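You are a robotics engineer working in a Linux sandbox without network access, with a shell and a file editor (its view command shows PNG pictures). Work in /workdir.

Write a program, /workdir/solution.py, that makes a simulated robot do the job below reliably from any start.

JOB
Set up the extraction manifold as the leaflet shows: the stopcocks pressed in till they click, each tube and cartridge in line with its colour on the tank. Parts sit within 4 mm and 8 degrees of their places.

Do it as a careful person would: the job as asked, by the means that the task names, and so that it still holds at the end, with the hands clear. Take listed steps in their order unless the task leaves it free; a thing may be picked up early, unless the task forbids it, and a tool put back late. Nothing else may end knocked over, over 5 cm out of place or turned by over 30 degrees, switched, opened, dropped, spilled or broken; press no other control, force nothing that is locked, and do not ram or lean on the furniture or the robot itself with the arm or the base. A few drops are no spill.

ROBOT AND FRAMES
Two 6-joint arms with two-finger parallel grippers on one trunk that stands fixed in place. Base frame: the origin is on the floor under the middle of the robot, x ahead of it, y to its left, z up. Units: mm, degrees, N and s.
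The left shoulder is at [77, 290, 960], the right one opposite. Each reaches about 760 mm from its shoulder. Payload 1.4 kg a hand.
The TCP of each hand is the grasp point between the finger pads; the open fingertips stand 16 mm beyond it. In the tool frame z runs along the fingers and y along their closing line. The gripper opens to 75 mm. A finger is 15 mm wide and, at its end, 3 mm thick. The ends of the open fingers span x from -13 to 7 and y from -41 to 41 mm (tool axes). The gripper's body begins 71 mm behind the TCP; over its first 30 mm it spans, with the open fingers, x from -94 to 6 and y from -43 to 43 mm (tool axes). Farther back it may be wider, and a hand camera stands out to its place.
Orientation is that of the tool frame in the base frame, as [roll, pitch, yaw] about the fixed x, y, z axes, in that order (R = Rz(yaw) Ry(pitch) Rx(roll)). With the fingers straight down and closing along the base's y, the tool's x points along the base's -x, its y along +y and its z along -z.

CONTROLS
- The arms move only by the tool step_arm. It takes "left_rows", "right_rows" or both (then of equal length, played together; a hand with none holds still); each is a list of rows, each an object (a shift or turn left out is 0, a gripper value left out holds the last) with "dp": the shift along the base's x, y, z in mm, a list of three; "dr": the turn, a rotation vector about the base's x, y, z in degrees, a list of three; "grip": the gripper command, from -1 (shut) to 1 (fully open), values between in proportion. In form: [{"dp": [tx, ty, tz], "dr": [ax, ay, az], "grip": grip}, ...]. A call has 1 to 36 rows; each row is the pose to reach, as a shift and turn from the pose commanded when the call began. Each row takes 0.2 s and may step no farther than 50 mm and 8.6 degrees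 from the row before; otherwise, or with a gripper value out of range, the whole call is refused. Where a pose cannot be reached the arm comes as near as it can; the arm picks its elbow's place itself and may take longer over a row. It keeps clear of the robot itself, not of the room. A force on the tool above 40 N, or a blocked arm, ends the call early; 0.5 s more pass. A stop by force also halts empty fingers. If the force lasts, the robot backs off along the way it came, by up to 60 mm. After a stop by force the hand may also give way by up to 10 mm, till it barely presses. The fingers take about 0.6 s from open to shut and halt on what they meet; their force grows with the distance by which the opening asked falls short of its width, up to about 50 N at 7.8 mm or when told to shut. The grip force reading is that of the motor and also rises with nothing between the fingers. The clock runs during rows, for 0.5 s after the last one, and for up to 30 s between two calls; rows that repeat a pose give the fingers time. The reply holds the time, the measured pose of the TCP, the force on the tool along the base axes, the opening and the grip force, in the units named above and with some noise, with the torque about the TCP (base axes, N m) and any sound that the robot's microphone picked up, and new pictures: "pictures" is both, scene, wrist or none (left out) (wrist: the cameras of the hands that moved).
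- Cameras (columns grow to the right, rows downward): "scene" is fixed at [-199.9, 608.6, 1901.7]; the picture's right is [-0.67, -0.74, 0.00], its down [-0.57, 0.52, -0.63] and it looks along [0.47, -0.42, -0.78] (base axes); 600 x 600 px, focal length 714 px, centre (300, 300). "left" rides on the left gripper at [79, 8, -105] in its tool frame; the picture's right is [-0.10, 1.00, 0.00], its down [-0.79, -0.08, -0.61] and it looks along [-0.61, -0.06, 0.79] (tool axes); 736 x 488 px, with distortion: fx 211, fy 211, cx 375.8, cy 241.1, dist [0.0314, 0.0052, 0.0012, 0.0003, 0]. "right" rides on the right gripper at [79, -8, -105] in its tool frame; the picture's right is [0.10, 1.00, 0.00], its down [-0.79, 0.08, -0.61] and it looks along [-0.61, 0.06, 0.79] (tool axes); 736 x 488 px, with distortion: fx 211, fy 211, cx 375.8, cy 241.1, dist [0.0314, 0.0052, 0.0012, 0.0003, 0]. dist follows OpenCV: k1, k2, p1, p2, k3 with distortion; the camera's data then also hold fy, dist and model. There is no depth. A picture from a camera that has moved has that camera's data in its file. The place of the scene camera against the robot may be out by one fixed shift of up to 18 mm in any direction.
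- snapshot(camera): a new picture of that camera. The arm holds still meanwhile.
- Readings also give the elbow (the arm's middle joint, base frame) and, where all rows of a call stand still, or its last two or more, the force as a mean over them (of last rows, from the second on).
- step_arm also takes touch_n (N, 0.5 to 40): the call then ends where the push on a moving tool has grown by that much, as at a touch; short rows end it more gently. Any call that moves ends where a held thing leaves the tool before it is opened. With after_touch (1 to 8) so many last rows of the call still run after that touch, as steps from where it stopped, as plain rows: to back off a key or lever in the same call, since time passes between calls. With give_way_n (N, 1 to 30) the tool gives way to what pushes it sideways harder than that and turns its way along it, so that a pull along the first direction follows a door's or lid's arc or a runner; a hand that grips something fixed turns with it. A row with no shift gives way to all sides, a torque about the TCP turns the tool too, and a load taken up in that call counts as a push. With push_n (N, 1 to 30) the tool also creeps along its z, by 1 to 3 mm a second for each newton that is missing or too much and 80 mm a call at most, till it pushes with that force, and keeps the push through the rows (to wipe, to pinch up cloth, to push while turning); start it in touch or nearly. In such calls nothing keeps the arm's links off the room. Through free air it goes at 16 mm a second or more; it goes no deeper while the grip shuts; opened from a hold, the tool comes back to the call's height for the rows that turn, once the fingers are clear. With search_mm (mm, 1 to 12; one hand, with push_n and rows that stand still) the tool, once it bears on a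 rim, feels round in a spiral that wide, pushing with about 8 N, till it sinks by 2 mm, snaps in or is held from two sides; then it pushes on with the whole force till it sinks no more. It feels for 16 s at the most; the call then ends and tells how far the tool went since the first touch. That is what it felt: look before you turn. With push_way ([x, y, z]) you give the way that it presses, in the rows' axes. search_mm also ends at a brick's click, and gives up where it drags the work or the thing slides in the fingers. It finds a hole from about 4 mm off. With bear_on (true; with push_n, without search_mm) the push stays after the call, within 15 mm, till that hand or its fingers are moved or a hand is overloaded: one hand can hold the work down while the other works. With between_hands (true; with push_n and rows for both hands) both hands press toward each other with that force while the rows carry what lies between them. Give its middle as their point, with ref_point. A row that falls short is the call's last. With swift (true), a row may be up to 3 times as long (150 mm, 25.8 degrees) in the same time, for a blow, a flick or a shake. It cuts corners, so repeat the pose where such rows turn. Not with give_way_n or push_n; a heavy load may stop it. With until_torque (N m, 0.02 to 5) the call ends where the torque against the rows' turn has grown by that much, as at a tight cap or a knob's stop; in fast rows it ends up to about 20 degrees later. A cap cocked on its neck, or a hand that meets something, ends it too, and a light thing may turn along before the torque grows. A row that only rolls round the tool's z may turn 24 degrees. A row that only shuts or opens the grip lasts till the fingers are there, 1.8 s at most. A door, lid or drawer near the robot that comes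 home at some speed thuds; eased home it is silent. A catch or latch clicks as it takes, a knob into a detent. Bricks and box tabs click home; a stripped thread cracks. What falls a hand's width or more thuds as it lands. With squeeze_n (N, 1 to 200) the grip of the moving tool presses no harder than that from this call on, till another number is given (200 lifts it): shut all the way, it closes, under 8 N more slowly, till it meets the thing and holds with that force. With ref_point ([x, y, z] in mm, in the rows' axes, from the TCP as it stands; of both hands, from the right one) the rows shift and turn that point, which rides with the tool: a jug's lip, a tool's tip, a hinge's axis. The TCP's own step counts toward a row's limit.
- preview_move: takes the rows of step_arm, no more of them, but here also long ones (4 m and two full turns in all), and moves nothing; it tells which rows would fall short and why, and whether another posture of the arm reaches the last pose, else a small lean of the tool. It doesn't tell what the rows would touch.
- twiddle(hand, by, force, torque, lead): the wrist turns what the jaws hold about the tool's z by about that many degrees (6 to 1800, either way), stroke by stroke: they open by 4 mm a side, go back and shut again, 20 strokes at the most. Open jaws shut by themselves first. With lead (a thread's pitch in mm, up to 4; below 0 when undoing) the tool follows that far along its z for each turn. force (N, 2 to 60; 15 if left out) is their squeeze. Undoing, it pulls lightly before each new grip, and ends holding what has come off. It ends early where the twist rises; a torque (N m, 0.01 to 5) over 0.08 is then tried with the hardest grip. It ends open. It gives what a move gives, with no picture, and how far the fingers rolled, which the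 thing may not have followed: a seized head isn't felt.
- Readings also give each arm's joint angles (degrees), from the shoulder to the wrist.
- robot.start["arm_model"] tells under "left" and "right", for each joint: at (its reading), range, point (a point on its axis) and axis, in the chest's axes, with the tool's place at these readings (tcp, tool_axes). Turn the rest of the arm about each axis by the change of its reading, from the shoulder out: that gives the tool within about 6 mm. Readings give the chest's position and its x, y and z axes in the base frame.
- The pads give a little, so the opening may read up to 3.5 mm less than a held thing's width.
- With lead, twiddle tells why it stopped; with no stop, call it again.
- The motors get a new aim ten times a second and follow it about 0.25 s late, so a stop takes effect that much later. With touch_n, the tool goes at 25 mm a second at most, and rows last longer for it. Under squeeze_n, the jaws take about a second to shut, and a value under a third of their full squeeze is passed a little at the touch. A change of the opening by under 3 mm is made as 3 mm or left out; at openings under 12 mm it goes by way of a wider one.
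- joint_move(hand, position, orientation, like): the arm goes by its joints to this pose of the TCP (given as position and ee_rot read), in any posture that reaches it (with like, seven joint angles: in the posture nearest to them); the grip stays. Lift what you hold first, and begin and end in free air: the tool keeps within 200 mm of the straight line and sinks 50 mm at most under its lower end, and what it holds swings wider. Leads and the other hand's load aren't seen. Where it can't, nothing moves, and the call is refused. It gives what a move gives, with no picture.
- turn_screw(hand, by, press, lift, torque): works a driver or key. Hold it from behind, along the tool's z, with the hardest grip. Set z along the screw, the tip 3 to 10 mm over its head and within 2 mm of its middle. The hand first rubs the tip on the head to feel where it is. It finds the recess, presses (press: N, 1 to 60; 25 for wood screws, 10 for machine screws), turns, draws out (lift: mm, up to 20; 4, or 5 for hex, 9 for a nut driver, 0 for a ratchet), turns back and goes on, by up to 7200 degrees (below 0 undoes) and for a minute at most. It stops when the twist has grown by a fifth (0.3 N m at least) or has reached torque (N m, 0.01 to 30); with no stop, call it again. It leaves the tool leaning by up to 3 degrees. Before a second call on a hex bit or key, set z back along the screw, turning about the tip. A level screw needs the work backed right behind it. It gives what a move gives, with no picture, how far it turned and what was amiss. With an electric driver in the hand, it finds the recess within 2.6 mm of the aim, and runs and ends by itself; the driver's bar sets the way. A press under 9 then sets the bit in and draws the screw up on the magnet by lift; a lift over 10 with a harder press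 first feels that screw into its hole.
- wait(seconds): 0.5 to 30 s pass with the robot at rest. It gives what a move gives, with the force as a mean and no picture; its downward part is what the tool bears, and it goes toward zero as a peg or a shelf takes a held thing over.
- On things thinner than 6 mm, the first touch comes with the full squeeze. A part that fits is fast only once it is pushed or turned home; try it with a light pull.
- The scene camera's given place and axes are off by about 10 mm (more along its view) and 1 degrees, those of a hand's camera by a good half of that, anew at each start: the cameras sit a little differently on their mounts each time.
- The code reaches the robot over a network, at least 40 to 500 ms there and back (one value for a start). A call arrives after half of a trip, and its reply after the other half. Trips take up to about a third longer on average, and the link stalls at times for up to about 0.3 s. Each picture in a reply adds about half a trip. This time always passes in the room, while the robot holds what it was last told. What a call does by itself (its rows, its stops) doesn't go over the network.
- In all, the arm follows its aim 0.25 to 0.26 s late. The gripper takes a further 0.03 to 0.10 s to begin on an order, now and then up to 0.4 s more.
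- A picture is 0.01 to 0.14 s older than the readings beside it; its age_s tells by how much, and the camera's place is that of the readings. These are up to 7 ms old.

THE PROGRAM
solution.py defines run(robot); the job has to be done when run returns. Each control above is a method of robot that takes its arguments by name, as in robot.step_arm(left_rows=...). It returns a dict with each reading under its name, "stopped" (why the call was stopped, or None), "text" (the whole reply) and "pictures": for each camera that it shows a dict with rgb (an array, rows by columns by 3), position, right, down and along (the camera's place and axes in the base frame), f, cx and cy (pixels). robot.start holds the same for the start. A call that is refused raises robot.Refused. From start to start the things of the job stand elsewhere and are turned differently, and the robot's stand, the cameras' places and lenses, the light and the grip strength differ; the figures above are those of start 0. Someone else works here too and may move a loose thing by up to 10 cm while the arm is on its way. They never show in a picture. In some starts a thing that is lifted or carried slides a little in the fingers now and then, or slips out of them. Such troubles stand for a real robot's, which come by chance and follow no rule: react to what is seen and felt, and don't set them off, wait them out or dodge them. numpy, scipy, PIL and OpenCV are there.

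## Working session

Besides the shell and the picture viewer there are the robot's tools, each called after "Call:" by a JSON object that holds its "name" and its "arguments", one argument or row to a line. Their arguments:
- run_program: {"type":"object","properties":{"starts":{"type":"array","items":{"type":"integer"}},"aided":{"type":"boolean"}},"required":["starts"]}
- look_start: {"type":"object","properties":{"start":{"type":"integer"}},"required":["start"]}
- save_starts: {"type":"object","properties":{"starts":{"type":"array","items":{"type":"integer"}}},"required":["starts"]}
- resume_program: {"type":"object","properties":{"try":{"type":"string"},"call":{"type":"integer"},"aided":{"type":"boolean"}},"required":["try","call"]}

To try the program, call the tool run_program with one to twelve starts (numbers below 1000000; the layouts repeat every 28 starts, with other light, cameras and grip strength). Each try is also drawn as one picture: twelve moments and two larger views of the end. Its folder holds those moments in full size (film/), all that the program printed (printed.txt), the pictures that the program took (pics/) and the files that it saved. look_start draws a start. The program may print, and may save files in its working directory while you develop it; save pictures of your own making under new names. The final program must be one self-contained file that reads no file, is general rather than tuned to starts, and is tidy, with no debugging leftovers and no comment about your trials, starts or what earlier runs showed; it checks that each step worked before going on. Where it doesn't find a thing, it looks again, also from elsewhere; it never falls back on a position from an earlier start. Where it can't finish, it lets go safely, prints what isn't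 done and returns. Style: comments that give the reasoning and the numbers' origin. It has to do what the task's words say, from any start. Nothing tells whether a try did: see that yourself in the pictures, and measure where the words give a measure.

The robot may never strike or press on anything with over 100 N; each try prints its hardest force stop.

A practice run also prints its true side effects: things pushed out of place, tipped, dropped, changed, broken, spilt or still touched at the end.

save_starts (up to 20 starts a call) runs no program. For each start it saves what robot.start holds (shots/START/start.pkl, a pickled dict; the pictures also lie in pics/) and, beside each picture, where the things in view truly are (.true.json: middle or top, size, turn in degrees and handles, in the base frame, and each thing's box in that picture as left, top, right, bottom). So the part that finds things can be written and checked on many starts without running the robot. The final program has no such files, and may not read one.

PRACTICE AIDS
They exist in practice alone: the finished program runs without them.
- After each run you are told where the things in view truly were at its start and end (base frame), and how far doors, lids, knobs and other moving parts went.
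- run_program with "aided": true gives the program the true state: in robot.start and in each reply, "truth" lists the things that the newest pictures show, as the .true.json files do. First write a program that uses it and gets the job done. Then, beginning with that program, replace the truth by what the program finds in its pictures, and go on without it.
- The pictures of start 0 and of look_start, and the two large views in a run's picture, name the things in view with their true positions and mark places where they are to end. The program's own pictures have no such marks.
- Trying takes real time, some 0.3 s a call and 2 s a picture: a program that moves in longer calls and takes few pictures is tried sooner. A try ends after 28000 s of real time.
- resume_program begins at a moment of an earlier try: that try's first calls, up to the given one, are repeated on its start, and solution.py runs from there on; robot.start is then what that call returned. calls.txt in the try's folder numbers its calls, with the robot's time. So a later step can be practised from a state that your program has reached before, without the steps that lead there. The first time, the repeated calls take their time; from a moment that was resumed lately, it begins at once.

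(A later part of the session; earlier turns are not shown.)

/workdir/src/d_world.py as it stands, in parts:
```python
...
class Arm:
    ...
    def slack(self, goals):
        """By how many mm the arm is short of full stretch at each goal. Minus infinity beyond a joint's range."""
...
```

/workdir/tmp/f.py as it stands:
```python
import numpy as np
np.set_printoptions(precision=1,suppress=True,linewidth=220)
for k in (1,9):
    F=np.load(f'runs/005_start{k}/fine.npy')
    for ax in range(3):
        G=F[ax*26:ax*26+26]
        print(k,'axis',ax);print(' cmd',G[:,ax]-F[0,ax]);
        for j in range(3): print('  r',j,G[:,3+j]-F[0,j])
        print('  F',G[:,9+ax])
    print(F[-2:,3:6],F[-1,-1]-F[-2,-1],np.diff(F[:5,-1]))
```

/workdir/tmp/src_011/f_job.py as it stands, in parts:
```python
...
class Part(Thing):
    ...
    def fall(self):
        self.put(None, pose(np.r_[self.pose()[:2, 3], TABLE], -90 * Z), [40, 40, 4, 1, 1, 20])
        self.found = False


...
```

Call:
{"name": "run_program", "arguments": {
  "starts": [8,9,10,11,12,13,14,15]
}}

```text
start 8: the program ran to its end; ended at 1325 s after 584 calls; force stops 0; side effects: none; picture: runs/025_start8/film.png
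truly, at the start (base frame, mm): manifold tank middle [535.0, 53.0, 802.0], turned -84.0 degrees; manifold rack middle [554.0, -281.0, 803.0], turned -100.0 degrees; manifold lid middle [402.0, 383.0, 780.0], turned -101.0 degrees; collection tube middle [513.0, 300.0, 798.0], turned -101.0 degrees; collection tube middle [537.0, 418.0, 798.0], turned -101.0 degrees; collection tube middle [545.0, 457.0, 798.0], turned -101.0 degrees; collection tube middle [521.0, 339.0, 798.0], turned -101.0 degrees; collection tube middle [505.0, 261.0, 798.0], turned -101.0 degrees; collection tube middle [529.0, 378.0, 798.0], turned -101.0 degrees; extraction cartridge middle [449.0, -242.0, 785.0], turned -100.0 degrees; extraction cartridge middle [428.0, -360.0, 785.0], turned -100.0 degrees; extraction cartridge middle [442.0, -282.0, 785.0], turned -100.0 degrees; extraction cartridge middle [463.0, -163.0, 785.0], turned -100.0 degrees; extraction cartridge middle [456.0, -203.0, 785.0], turned -100.0 degrees; extraction cartridge middle [435.0, -321.0, 785.0], turned -100.0 degrees; stopcock middle [395.0, -151.0, 768.0], turned -100.0 degrees
truly, at the end (base frame, mm): manifold tank middle [535.0, 53.0, 802.0], turned -84.0 degrees; manifold rack middle [546.0, 65.0, 803.0], turned -84.0 degrees; manifold lid middle [548.0, 65.0, 869.0], turned -84.0 degrees; collection tube middle [513.0, 300.0, 798.0], turned -101.0 degrees; collection tube middle [537.0, 418.0, 798.0], turned -101.0 degrees; collection tube middle [545.0, 457.0, 798.0], turned -101.0 degrees; collection tube middle [542.0, 98.0, 804.0], turned -8.0 degrees; collection tube middle [505.0, 261.0, 798.0], turned -101.0 degrees; collection tube middle [529.0, 378.0, 798.0], turned -101.0 degrees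; extraction cartridge middle [449.0, -242.0, 785.0], turned -100.0 degrees; extraction cartridge middle [428.0, -360.0, 785.0], turned -100.0 degrees; extraction cartridge middle [442.0, -281.0, 785.0], turned -100.0 degrees; extraction cartridge middle [545.0, 99.0, 937.0], turned -91.0 degrees; extraction cartridge middle [456.0, -203.0, 785.0], turned -100.0 degrees; extraction cartridge middle [435.0, -321.0, 785.0], turned -100.0 degrees; stopcock middle [471.0, 50.0, 745.0], turned 161.0 degrees
144 RECOVERED tube
362 FAILED stopcock the fingers have missed the stopcock
582 RECOVERED cartridge
real 1859

start 9: the program ran to its end; ended at 1128 s after 474 calls; force stops 0; side effects: none; picture: runs/025_start9/film.png
truly, at the start (base frame, mm): manifold tank middle [535.0, 48.0, 802.0], turned -109.0 degrees; manifold rack middle [539.0, -271.0, 803.0], turned -88.0 degrees; manifold lid middle [425.0, 361.0, 780.0], turned -88.0 degrees; collection tube middle [553.0, 306.0, 798.0], turned -88.0 degrees; collection tube middle [548.0, 426.0, 798.0], turned -88.0 degrees; collection tube middle [547.0, 466.0, 798.0], turned -88.0 degrees; collection tube middle [551.0, 346.0, 798.0], turned -88.0 degrees; collection tube middle [554.0, 266.0, 798.0], turned -88.0 degrees; collection tube middle [550.0, 386.0, 798.0], turned -88.0 degrees; extraction cartridge middle [429.0, -255.0, 785.0], turned -88.0 degrees; extraction cartridge middle [433.0, -375.0, 785.0], turned -88.0 degrees; extraction cartridge middle [430.0, -295.0, 785.0], turned -88.0 degrees; extraction cartridge middle [426.0, -175.0, 785.0], turned -88.0 degrees; extraction cartridge middle [427.0, -215.0, 785.0], turned -88.0 degrees; extraction cartridge middle [432.0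, -335.0, 785.0], turned -88.0 degrees; stopcock middle [357.0, -178.0, 768.0], turned -88.0 degrees
truly, at the end (base frame, mm): manifold tank middle [535.0, 48.0, 802.0], turned -109.0 degrees; manifold rack middle [551.0, 54.0, 803.0], turned -108.0 degrees; manifold lid middle [551.0, 53.0, 869.0], turned -109.0 degrees; collection tube middle [553.0, 306.0, 798.0], turned -88.0 degrees; collection tube middle [548.0, 426.0, 798.0], turned -88.0 degrees; collection tube middle [547.0, 466.0, 798.0], turned -88.0 degrees; collection tube middle [561.0, 86.0, 804.0], turned -159.0 degrees; collection tube middle [554.0, 266.0, 798.0], turned -88.0 degrees; collection tube middle [550.0, 386.0, 798.0], turned -88.0 degrees; extraction cartridge middle [429.0, -255.0, 785.0], turned -88.0 degrees; extraction cartridge middle [433.0, -375.0, 785.0], turned -88.0 degrees; extraction cartridge middle [430.0, -295.0, 785.0], turned -88.0 degrees; extraction cartridge middle [562.0, 85.0, 937.0], turned -88.0 degrees; extraction cartridge middle [427.0, -215.0, 785.0], turned -88.0 degrees; extraction cartridge middle [432.0, -335.0, 785.0], turned -88.0 degrees; stopcock middle [559.0, 86.0, 892.0], turned -110.0 degrees
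210 RECOVERED tube
375 RECOVERED stopcock
472 RECOVERED cartridge
real 1735

start 10: the program ran to its end; ended at 871 s after 427 calls; force stops 0; side effects: none; picture: runs/025_start10/film.png
truly, at the start (base frame, mm): manifold tank middle [528.0, 43.0, 802.0], turned -86.0 degrees; manifold rack middle [618.0, -268.0, 803.0], turned -84.0 degrees; manifold lid middle [464.0, 364.0, 780.0], turned -94.0 degrees; collection tube middle [584.0, 295.0, 798.0], turned -94.0 degrees; collection tube middle [593.0, 415.0, 798.0], turned -94.0 degrees; collection tube middle [596.0, 455.0, 798.0], turned -94.0 degrees; collection tube middle [587.0, 335.0, 798.0], turned -94.0 degrees; collection tube middle [581.0, 255.0, 798.0], turned -94.0 degrees; collection tube middle [590.0, 375.0, 798.0], turned -94.0 degrees; extraction cartridge middle [506.0, -259.0, 785.0], turned -84.0 degrees; extraction cartridge middle [518.0, -379.0, 785.0], turned -84.0 degrees; extraction cartridge middle [510.0, -299.0, 785.0], turned -84.0 degrees; extraction cartridge middle [498.0, -180.0, 785.0], turned -84.0 degrees; extraction cartridge middle [502.0, -219.0, 785.0], turned -84.0 degrees; extraction cartridge middle [514.0, -339.0, 785.0], turned -84.0 degrees; stopcock middle [430.0, -187.0, 768.0], turned -84.0 degrees
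truly, at the end (base frame, mm): manifold tank middle [528.0, 43.0, 802.0], turned -86.0 degrees; manifold rack middle [540.0, 55.0, 803.0], turned -86.0 degrees; manifold lid middle [540.0, 54.0, 869.0], turned -86.0 degrees; collection tube middle [584.0, 295.0, 798.0], turned -94.0 degrees; collection tube middle [593.0, 415.0, 798.0], turned -94.0 degrees; collection tube middle [596.0, 455.0, 798.0], turned -94.0 degrees; collection tube middle [587.0, 335.0, 798.0], turned -94.0 degrees; collection tube middle [462.0, 87.0, 790.0], turned -134.0 degrees; collection tube middle [590.0, 375.0, 798.0], turned -94.0 degrees; extraction cartridge middle [506.0, -259.0, 785.0], turned -84.0 degrees; extraction cartridge middle [518.0, -379.0, 785.0], turned -84.0 degrees; extraction cartridge middle [510.0, -299.0, 785.0], turned -84.0 degrees; extraction cartridge middle [498.0, -180.0, 785.0], turned -84.0 degrees; extraction cartridge middle [546.0, -40.0, 937.0], turned -86.0 degrees; extraction cartridge middle [514.0, -339.0, 785.0], turned -84.0 degrees; stopcock middle [542.0, -40.0, 892.0], turned -83.0 degrees
150 FAILED tube the tube is not found
334 RECOVERED stopcock
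425 RECOVERED cartridge
real 1453

start 11: the program ran to its end; ended at 678 s after 346 calls; force stops 0; side effects: none; picture: runs/025_start11/film.png
truly, at the start (base frame, mm): manifold tank middle [514.0, 59.0, 802.0], turned -97.0 degrees; manifold rack middle [568.0, -244.0, 803.0], turned -84.0 degrees; manifold lid middle [403.0, 368.0, 780.0], turned -92.0 degrees; collection tube middle [526.0, 303.0, 798.0], turned -92.0 degrees; collection tube middle [531.0, 423.0, 798.0], turned -92.0 degrees; collection tube middle [532.0, 463.0, 798.0], turned -92.0 degrees; collection tube middle [527.0, 343.0, 798.0], turned -92.0 degrees; collection tube middle [524.0, 263.0, 798.0], turned -92.0 degrees; collection tube middle [529.0, 383.0, 798.0], turned -92.0 degrees; extraction cartridge middle [457.0, -234.0, 785.0], turned -84.0 degrees; extraction cartridge middle [469.0, -354.0, 785.0], turned -84.0 degrees; extraction cartridge middle [461.0, -274.0, 785.0], turned -84.0 degrees; extraction cartridge middle [449.0, -155.0, 785.0], turned -84.0 degrees; extraction cartridge middle [453.0, -194.0, 785.0], turned -84.0 degrees; extraction cartridge middle [465.0, -314.0, 785.0], turned -84.0 degrees; stopcock middle [381.0, -161.0, 768.0], turned -84.0 degrees
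truly, at the end (base frame, mm): manifold tank middle [514.0, 59.0, 802.0], turned -97.0 degrees; manifold rack middle [528.0, 69.0, 803.0], turned -97.0 degrees; manifold lid middle [527.0, 67.0, 869.0], turned -97.0 degrees; collection tube middle [526.0, 303.0, 798.0], turned -92.0 degrees; collection tube middle [531.0, 423.0, 798.0], turned -92.0 degrees; collection tube middle [532.0, 463.0, 798.0], turned -92.0 degrees; collection tube middle [527.0, 343.0, 798.0], turned -92.0 degrees; collection tube middle [455.0, 40.0, 748.0], turned -171.0 degrees; collection tube middle [529.0, 383.0, 798.0], turned -92.0 degrees; extraction cartridge middle [457.0, -234.0, 785.0], turned -85.0 degrees; extraction cartridge middle [469.0, -354.0, 785.0], turned -84.0 degrees; extraction cartridge middle [461.0, -274.0, 785.0], turned -84.0 degrees; extraction cartridge middle [449.0, -155.0, 785.0], turned -84.0 degrees; extraction cartridge middle [453.0, -195.0, 785.0], turned -84.0 degrees; extraction cartridge middle [515.0, -26.0, 937.0], turned -124.0 degrees; stopcock middle [512.0, -26.0, 892.0], turned -96.0 degrees
103 FAILED tube the tube or its place is out of reach
248 RECOVERED stopcock
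344 RECOVERED cartridge
real 1351

start 12: the program ran to its end; ended at 1287 s after 613 calls; force stops 0; side effects: none; picture: runs/025_start12/film.png
truly, at the start (base frame, mm): manifold tank middle [548.0, 64.0, 802.0], turned -90.0 degrees; manifold rack middle [542.0, -272.0, 803.0], turned -93.0 degrees; manifold lid middle [410.0, 370.0, 780.0], turned -90.0 degrees; collection tube middle [535.0, 311.0, 798.0], turned -90.0 degrees; collection tube middle [535.0, 431.0, 798.0], turned -90.0 degrees; collection tube middle [534.0, 471.0, 798.0], turned -90.0 degrees; collection tube middle [535.0, 351.0, 798.0], turned -90.0 degrees; collection tube middle [535.0, 271.0, 798.0], turned -90.0 degrees; collection tube middle [535.0, 391.0, 798.0], turned -90.0 degrees; extraction cartridge middle [434.0, -245.0, 785.0], turned -93.0 degrees; extraction cartridge middle [427.0, -365.0, 785.0], turned -93.0 degrees; extraction cartridge middle [431.0, -285.0, 785.0], turned -93.0 degrees; extraction cartridge middle [438.0, -166.0, 785.0], turned -93.0 degrees; extraction cartridge middle [436.0, -205.0, 785.0], turned -93.0 degrees; extraction cartridge middle [429.0, -325.0, 785.0], turned -93.0 degrees; stopcock middle [369.0, -162.0, 768.0], turned -93.0 degrees
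truly, at the end (base frame, mm): manifold tank middle [567.0, 57.0, 802.0], turned -82.0 degrees; manifold rack middle [579.0, 69.0, 803.0], turned -81.0 degrees; manifold lid middle [580.0, 69.0, 869.0], turned -82.0 degrees; collection tube middle [535.0, 311.0, 798.0], turned -90.0 degrees; collection tube middle [535.0, 431.0, 798.0], turned -90.0 degrees; collection tube middle [534.0, 471.0, 798.0], turned -90.0 degrees; collection tube middle [535.0, 351.0, 798.0], turned -90.0 degrees; collection tube middle [587.0, 6.0, 804.0], turned -120.0 degrees; collection tube middle [535.0, 391.0, 798.0], turned -90.0 degrees; extraction cartridge middle [434.0, -245.0, 785.0], turned -93.0 degrees; extraction cartridge middle [427.0, -365.0, 785.0], turned -93.0 degrees; extraction cartridge middle [431.0, -285.0, 785.0], turned -93.0 degrees; extraction cartridge middle [438.0, -166.0, 785.0], turned -93.0 degrees; extraction cartridge middle [436.0, -205.0, 785.0], turned -93.0 degrees; extraction cartridge middle [589.0, 6.0, 937.0], turned -130.0 degrees; stopcock middle [369.0, -162.0, 768.0], turned -93.0 degrees
199 RECOVERED tube
440 FAILED stopcock the stopcock is not where it should be
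611 RECOVERED cartridge
real 2056

start 13: the program ran to its end; ended at 1004 s after 478 calls; force stops 0; side effects: none; picture: runs/025_start13/film.png
truly, at the start (base frame, mm): manifold tank middle [510.0, 45.0, 802.0], turned -81.0 degrees; manifold rack middle [558.0, -259.0, 803.0], turned -78.0 degrees; manifold lid middle [419.0, 366.0, 780.0], turned -91.0 degrees; collection tube middle [543.0, 304.0, 798.0], turned -91.0 degrees; collection tube middle [545.0, 424.0, 798.0], turned -91.0 degrees; collection tube middle [546.0, 464.0, 798.0], turned -91.0 degrees; collection tube middle [544.0, 344.0, 798.0], turned -91.0 degrees; collection tube middle [542.0, 264.0, 798.0], turned -91.0 degrees; collection tube middle [544.0, 384.0, 798.0], turned -91.0 degrees; extraction cartridge middle [446.0, -262.0, 785.0], turned -78.0 degrees; extraction cartridge middle [471.0, -380.0, 785.0], turned -78.0 degrees; extraction cartridge middle [454.0, -301.0, 785.0], turned -78.0 degrees; extraction cartridge middle [430.0, -184.0, 785.0], turned -78.0 degrees; extraction cartridge middle [438.0, -223.0, 785.0], turned -78.0 degrees; extraction cartridge middle [463.0, -340.0, 785.0], turned -78.0 degrees; stopcock middle [362.0, -198.0, 768.0], turned -78.0 degrees
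truly, at the end (base frame, mm): manifold tank middle [510.0, 45.0, 802.0], turned -81.0 degrees; manifold rack middle [519.0, 58.0, 803.0], turned -81.0 degrees; manifold lid middle [521.0, 58.0, 869.0], turned -81.0 degrees; collection tube middle [543.0, 304.0, 798.0], turned -91.0 degrees; collection tube middle [545.0, 424.0, 798.0], turned -91.0 degrees; collection tube middle [546.0, 464.0, 798.0], turned -91.0 degrees; collection tube middle [544.0, 344.0, 798.0], turned -91.0 degrees; collection tube middle [470.0, 250.0, 756.0], turned -78.0 degrees; collection tube middle [544.0, 384.0, 798.0], turned -91.0 degrees; extraction cartridge middle [446.0, -262.0, 785.0], turned -78.0 degrees; extraction cartridge middle [471.0, -380.0, 785.0], turned -78.0 degrees; extraction cartridge middle [454.0, -301.0, 785.0], turned -78.0 degrees; extraction cartridge middle [430.0, -184.0, 785.0], turned -78.0 degrees; extraction cartridge middle [535.0, -35.0, 937.0], turned 153.0 degrees; extraction cartridge middle [463.0, -340.0, 785.0], turned -78.0 degrees; stopcock middle [518.0, -18.0, 880.0], turned 68.0 degrees
195 FAILED tube the tube is not found
353 FAILED stopcock the stopcock is not where it should be
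476 RECOVERED cartridge
real 1652

start 14: the program ran to its end; ended at 871 s after 394 calls; force stops 0; side effects: none; picture: runs/025_start14/film.png
truly, at the start (base frame, mm): manifold tank middle [522.0, 55.0, 802.0], turned -108.0 degrees; manifold rack middle [595.0, -240.0, 803.0], turned -86.0 degrees; manifold lid middle [471.0, 378.0, 780.0], turned -95.0 degrees; collection tube middle [590.0, 307.0, 798.0], turned -95.0 degrees; collection tube middle [601.0, 427.0, 798.0], turned -95.0 degrees; collection tube middle [604.0, 467.0, 798.0], turned -95.0 degrees; collection tube middle [593.0, 347.0, 798.0], turned -95.0 degrees; collection tube middle [586.0, 268.0, 798.0], turned -95.0 degrees; collection tube middle [597.0, 387.0, 798.0], turned -95.0 degrees; extraction cartridge middle [484.0, -228.0, 785.0], turned -86.0 degrees; extraction cartridge middle [492.0, -348.0, 785.0], turned -86.0 degrees; extraction cartridge middle [486.0, -268.0, 785.0], turned -86.0 degrees; extraction cartridge middle [478.0, -148.0, 785.0], turned -86.0 degrees; extraction cartridge middle [481.0, -188.0, 785.0], turned -86.0 degrees; extraction cartridge middle [489.0, -308.0, 785.0], turned -86.0 degrees; stopcock middle [409.0, -153.0, 768.0], turned -86.0 degrees
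truly, at the end (base frame, mm): manifold tank middle [522.0, 55.0, 802.0], turned -108.0 degrees; manifold rack middle [540.0, 62.0, 803.0], turned -108.0 degrees; manifold lid middle [539.0, 62.0, 869.0], turned -108.0 degrees; collection tube middle [590.0, 307.0, 798.0], turned -95.0 degrees; collection tube middle [601.0, 427.0, 798.0], turned -95.0 degrees; collection tube middle [604.0, 467.0, 798.0], turned -95.0 degrees; collection tube middle [594.0, 347.0, 798.0], turned -95.0 degrees; collection tube middle [510.0, -27.0, 804.0], turned 143.0 degrees; extraction cartridge middle [505.0, -242.0, 786.0], turned -80.0 degrees; extraction cartridge middle [500.0, -362.0, 785.0], turned -104.0 degrees; extraction cartridge middle [502.0, -281.0, 785.0], turned -90.0 degrees; extraction cartridge middle [507.0, -161.0, 785.0], turned -103.0 degrees; extraction cartridge middle [506.0, -202.0, 785.0], turned -81.0 degrees; extraction cartridge middle [502.0, -322.0, 786.0], turned -88.0 degrees; stopcock middle [441.0, -188.0, 771.0], turned -108.0 degrees; stopcock middle [400.0, -10.0, 745.0], turned -172.0 degrees
167 RECOVERED tube
331 FAILED stopcock the fingers have missed the stopcock
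393 FAILED stopcock the fingers have missed the stopcock
real 1491

start 15: the program ran to its end; ended at 2032 s after 920 calls; force stops 3, the hardest at 42 N; side effects: none; picture: runs/025_start15/film.png
truly, at the start (base frame, mm): manifold tank middle [551.0, 28.0, 802.0], turned -92.0 degrees; manifold rack middle [566.0, -255.0, 803.0], turned -82.0 degrees; manifold lid middle [403.0, 375.0, 780.0], turned -96.0 degrees; collection tube middle [521.0, 302.0, 798.0], turned -96.0 degrees; collection tube middle [533.0, 422.0, 798.0], turned -96.0 degrees; collection tube middle [537.0, 462.0, 798.0], turned -96.0 degrees; collection tube middle [525.0, 342.0, 798.0], turned -96.0 degrees; collection tube middle [517.0, 263.0, 798.0], turned -96.0 degrees; collection tube middle [529.0, 382.0, 798.0], turned -96.0 degrees; extraction cartridge middle [454.0, -250.0, 785.0], turned -82.0 degrees; extraction cartridge middle [470.0, -369.0, 785.0], turned -82.0 degrees; extraction cartridge middle [460.0, -289.0, 785.0], turned -82.0 degrees; extraction cartridge middle [444.0, -170.0, 785.0], turned -82.0 degrees; extraction cartridge middle [449.0, -210.0, 785.0], turned -82.0 degrees; extraction cartridge middle [465.0, -329.0, 785.0], turned -82.0 degrees; stopcock middle [376.0, -179.0, 768.0], turned -82.0 degrees
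truly, at the end (base frame, mm): manifold tank middle [563.0, 30.0, 802.0], turned -96.0 degrees; manifold rack middle [577.0, 39.0, 803.0], turned -96.0 degrees; manifold lid middle [576.0, 39.0, 869.0], turned -96.0 degrees; collection tube middle [588.0, 132.0, 804.0], turned -126.0 degrees; collection tube middle [533.0, 422.0, 798.0], turned -96.0 degrees; collection tube middle [537.0, 462.0, 798.0], turned -96.0 degrees; collection tube middle [525.0, 342.0, 798.0], turned -96.0 degrees; collection tube middle [517.0, 263.0, 798.0], turned -96.0 degrees; collection tube middle [529.0, 382.0, 798.0], turned -96.0 degrees; extraction cartridge middle [586.0, 132.0, 937.0], turned -176.0 degrees; extraction cartridge middle [475.0, -380.0, 785.0], turned -82.0 degrees; extraction cartridge middle [464.0, -301.0, 785.0], turned -83.0 degrees; extraction cartridge middle [447.0, -182.0, 785.0], turned -82.0 degrees; extraction cartridge middle [453.0, -221.0, 785.0], turned -82.0 degrees; extraction cartridge middle [469.0, -340.0, 785.0], turned -83.0 degrees; stopcock middle [582.0, 133.0, 892.0], turned -93.0 degrees
319 RECOVERED tube
576 RECOVERED stopcock
918 RECOVERED cartridge
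real 2896
```

```bash
cd /workdir/runs; cat > ../dev/rs.sh <<'E'
#!/bin/sh
# recovery summary
for r in "$@"; do echo == $r; grep '\* dropped\|!!\|\* plan\|stopped.: .stopped in row [0-9]* ([a-z]* hand): the [fa]' /workdir/runs/$r/log.txt | grep -v "plan rack\|plan lid\|slipped out\|had to be laid" | sed 's/ fall.*room/ r/; s/ slack.*//; s/Setback: the//; s/array//; s/\* //; s/stopcock/sc/g; s/cartridge/cart/g; s/step\(.\{60\}\).*hand): the/\1/' | cut -c1-130 | uniq | tr '\n' ';' | sed 's/  */ /g'; echo; done
E
chmod +x ../dev/rs.sh; ../dev/rs.sh 025_start{8,10,11,12,13,14,15}
```

```text
== 025_start8
71 plan tube 12 left (60, 25) seat r [8. 8.];90 dropped tube 12 [436.7 119.1 796.5];102 plan tube 12 left (90, 50) seat r [1.3 5.6];144 !! RECOVERED tube;187 plan sc 15 left (60, 30) seat r [6.5 6.5];202 dropped sc 15 [424. 21.8 798.1];235 !! sc is not found;260 !! sc is not found;282 plan sc 15 left (160, 35) ('turned', -59) r [8. 8.];295 !! fingers have missed the sc;306 plan sc 15 left (-170, 35) ('turned', -89) r [6.2 8. ];312 !! sc is not where it should be;323 plan sc 15 left (-170, 40) ('turned', -89) r [5.6 8. ];339 !! fingers have missed the sc;350 plan sc 15 left (-160, 40) ('turned', -100) r [4.3 8. ];362 !! fingers have missed the sc;362 !! FAILED sc the fingers have missed the sc;363 plan sc 16 left (60, 35) seat r [6.3 6.5];411 plan cart 21 left (60, 45) seat r [8. 8.];427 dropped cart 21 [ 411.5 -150.4 799.5];439 plan cart 21 left (0, 105) ('lay', ([419.8, 16.6, 749.8]), -140) r [6.6 1.6];446 !! cart is not where it should be;452 plan cart 21 right (120, 55) seat r [7.8 8. ];493 !! cart is not where it should be;508 !! cart is not found;512 plan cart 21 right (0, 75) ('lay', ([419.8, 16.6, 749.8]), -140) r [1.6 7.3];545 plan cart 21 left (60, 50) seat r [3.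 8.];582 !! RECOVERED cart;
== 025_start10
73 plan tube 14 left (0, 55) seat r [8. 6.3];91 dropped tube 14 [445. 39.4 810.1];122 !! tube is not found;136 !! tube is not found;150 !! tube is not found;150 !! FAILED tube the tube is not found;190 plan sc 15 right (110, 35) seat r [6.1 6.9];206 dropped sc 15 [434.2 -47.9 796.7];220 plan sc 15 left (-160, 50) ('turned', -109) r [2.1 8. ];260 !! sc sits 1.2 mm and 108.3 degrees off;260 plan sc 15 left (110, 55) ('turned', -9) r [3.4 7.5];293 !! sc sits 1.0 mm and 8.0 degrees off;293 plan sc 15 right (120, 30) seat r [7.9 7. ];334 !! RECOVERED sc;334 plan cart 22 right (110, 40) seat r [8. 8.];350 dropped cart 22 [ 439.4 -179.2 802.7];362 plan cart 22 right (0, 60) ('lay', ([419.8, -16.6, 749.8]), 140) r [5.3 7.3];392 plan cart 22 right (110, 50) seat r [2.5 8. ];425 !! RECOVERED cart;
== 025_start11
73 plan tube 14 left (30, 40) seat r [8. 3.1];91 dropped tube 14 [441.3 53.5 799.9];103 !! tube or its place is out of reach;103 !! FAILED tube the tube or its place is out of reach;139 plan sc 15 right (120, 30) seat r [6.4 7. ];177 dropped sc 15 [507.3 -43.8 859.9];185 plan sc 15 right (110, 35) seat r [8. 6.9];248 !! RECOVERED sc;248 plan cart 25 right (130, 40) seat r [8. 8.];264 dropped cart 25 [ 422.8 -183.2 805.5];276 plan cart 25 right (0, 75) ('lay', ([419.8, -36.6, 749.8]), 140) r [2. 7.3];311 plan cart 25 right (130, 50) seat r [1.5 8. ];344 !! RECOVERED cart;
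== 025_start12
22 !! rack is not where it should be;83 plan tube 14 left (70, 40) seat r [8. 6.1];105 dropped tube 14 [474.1 177.9 809.3];121 plan tube 14 right (0, 60) ('lay', ([438.1, 32. , 748. ]), -140) r [1.1 5.5];154 plan tube 14 left (90, 55) seat r [2.1 3.4];199 !! RECOVERED tube;240 plan sc 17 right (110, 45) seat r [6.5 7. ];255 dropped sc 17 [459.3 12. 904.3];273 plan sc 17 left (-160, 105) ('lay', ([411.6, 9.8, 746.2]), -140) r [-1.8 3.7];304 plan sc 17 left (-160, 60) ('turned', -100) r [-2.9 8. ];369 !! sc sits 1.5 mm and 99.1 degrees off;369 plan sc 17 left (110, 55) seat r [2.8 7.5];411 !! tank is not where it should be;417 plan sc 17 right (110, 40) seat r [6.8 6.9];420 !! sc is not where it should be;426 !! sc is not found;431 plan sc 17 left (60, 60) ('lay', ([411.6, 9.8, 746.2]), -140) r [8. 3.7];433 !! sc is not where it should be;438 plan sc 17 left (30, 50) ('turned', 0) r [8. 8.];440 !! sc is not where it should be;440 !! FAILED sc the sc is not where it should be;441 plan sc 18 right (110, 45) seat r [6.4 7. ];500 plan cart 25 right (110, 50) seat r [8. 8.];517 dropped cart 25 [489. -10.7 843.5];529 plan cart 25 right (-34, 63) ('lay', ([419.8, -16.6, 749.8]), 140) r [1.7 5.1];563 plan cart 25 right (110, 55) seat r [0. 8.];611 !! RECOVERED cart;
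== 025_start13
65 plan tube 14 left (0, 55) seat r [8. 5.3];82 dropped tube 14 [480.4 261.7 803. ];104 plan tube 14 left (0, 105) ('lay', ([438.1, 32. , 748. ]), -140) r [4.7 4.3];106 !! tube is not where it should be;112 plan tube 14 left (0, 105) ('lay', ([438.1, 32. , 748. ]), -140) r [8. 0.9];118 !! tube is not where it should be;144 !! tube is not found;170 !! tube is not found;195 !! tube is not found;195 !! FAILED tube the tube is not found;231 plan sc 15 right (100, 35) seat r [6.3 6.9];245 dropped sc 15 [487.3 -44.7 907. ];266 plan sc 15 left (-160, 50) ('turned', -119) r [-0.9 8. ];305 !! sc is not where it should be;310 plan sc 15 right (150, 40) ('turned', 0) r [6.8 8. ];319 !! fingers have missed the sc;323 plan sc 15 left (150, 60) ('lay', ([411.6, 9.8, 746.2]), -140) r [8. 3.7];330 !! sc is not where it should be;336 plan sc 15 right (150, 40) ('turned', 0) r [8. 8.];346 !! fingers have missed the sc;350 plan sc 15 left (160, 60) ('lay', ([411.6, 9.8, 746.2]), -140) r [8. 3.7];353 !! sc is not where it should be;353 !! FAILED sc the sc is not where it should be;355 plan sc 16 right (100, 35) seat r [6.3 6.9];411 plan cart 22 right (110, 40) seat r [8. 8.];429 dropped cart 22 [508.9 -45.6 924.3];442 plan cart 22 right (110, 65) seat r [2.7 8. ];476 !! RECOVERED cart;
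== 025_start14
71 plan tube 14 left (30, 40) seat r [8. 3.8];89 dropped tube 14 [415.1 -2.9 807.4];103 plan tube 14 right (0, 45) ('lay', ([438.1, 32. , 748. ]), -140) r [1.6 5.5];131 plan tube 14 left (80, 50) seat r [1.9 4.4];167 !! RECOVERED tube;214 plan sc 15 right (120, 30) seat r [6.3 7. ];228 dropped sc 15 [ 416.4 -158.4 818. ];234 plan sc 15 right (90, 40) seat r [3.9 6.9];243 !! fingers have missed the sc;248 plan sc 15 right (90, 35) ('turned', 0) r [3.1 8. ];271 plan sc 15 right (-150, 120) ('lay', ([411.6, -9.8, 746.2]), 140) r [2.4 1.7];306 plan sc 15 right (-130, 50) ('turned', -50) r [2. 8.];316 !! fingers have missed the sc;321 plan sc 15 right (-130, 50) ('turned', -50) r [-0.1 8. ];331 !! fingers have missed the sc;331 !! FAILED sc the fingers have missed the sc;332 plan sc 16 right (120, 30) seat r [6.3 7. ];334 !! sc is not where it should be;338 plan sc 16 right (100, 35) ('turned', 0) r [8. 8.];347 !! fingers have missed the sc;361 plan sc 16 right (-120, 50) ('turned', -40) r [8. 7.2];370 !! fingers have missed the sc;384 plan sc 16 right (-120, 50) ('turned', -40) r [8. 7.2];393 !! fingers have missed the sc;393 !! FAILED sc the fingers have missed the sc;
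== 025_start15
68 plan tube 13 left (100, 40) seat r [8. 1.6];84 dropped tube 13 [470. 234.6 807.3];96 plan tube 13 left (100, 55) seat r [1.1 2.5];109 l 2 [0. 0. 0.] [0. 0. 0.] {'squeeze_n': 200} -> [445.2, 165 force on the tool passed its limit at 40 N (the readings are ;276 !! tube does not go in;276 plan tube 13 left (100, 55) seat r [0.9 2.4];319 !! RECOVERED tube;359 plan sc 15 left (50, 35) seat r [6.5 6.9];376 dropped sc 15 [450.6 66.2 795.6];389 plan sc 15 left (-8, 119) ('lay', ([406.4, 13.8, 746.2]), -115) r [-0.6 3.2];440 plan sc 15 left (-10, 135) ('lay', ([406.4, 13.8, 746.2]), -115) r [-1.2 3.7];455 !! fingers have missed the sc;467 plan sc 15 left (180, 55) ('turned', -59) r [-1.7 8. ];470 !! tank is not where it should be;474 plan sc 15 left (180, 55) ('turned', -59) r [-0.5 8. ];516 !! sc sits 0.0 mm and 60.0 degrees off;516 plan sc 15 left (110, 40) seat r [6.9 6.9];520 !! sc is not where it should be;524 plan sc 15 left (130, 45) seat r [8. 7.];576 !! RECOVERED sc;576 plan cart 23 right (140, 70) seat r [8. 8.];595 dropped cart 23 [ 429.9 -142.9 841.9];609 plan cart 23 right (130, 70) seat r [1. 8.];617 r 6 [ -0.6 -0.1 -16.7] [ 2.6 1.2 -1.2] -> [411.6, -151.2 force on the tool passed its limit at 41 N (the readings are ;617 !! right hand is blocked;617 plan cart 23 right (130, 70) seat r [1.3 8. ];626 r 6 [ 0.2 -0.7 -16.4] [ 2.1 0.6 -0.8] -> [410.1, -156.4 force on the tool passed its limit at 42 N (the readings are ;626 !! right hand is blocked;626 plan cart 23 right (130, 70) seat r [1.3 8. ];884 !! cart does not go in;884 plan cart 23 right (130, 70) seat r [1.3 8. ];918 !! RECOVERED cart;
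```

```bash
cd /workdir; ls; ls tries 2>/dev/null | head; wc -l src/*.py; cat mk.sh; df -h . | tail -1
```

```text
__pycache__
dev
mk.sh
pics
runs
shots
solution.py
src
start0
tmp
   78 src/a_head.py
  233 src/b_shape.py
  150 src/c_things.py
  525 src/d_world.py
  175 src/e_hand.py
  579 src/f_job.py
 1740 total
#!/bin/sh
cd /workdir; cat src/*.py > solution.py; for f in "$@"; do cat dev/$f.py >> solution.py; done; python -m py_compile solution.py && wc -l solution.py
/dev/vda        252G   12G   70G  15% /
```

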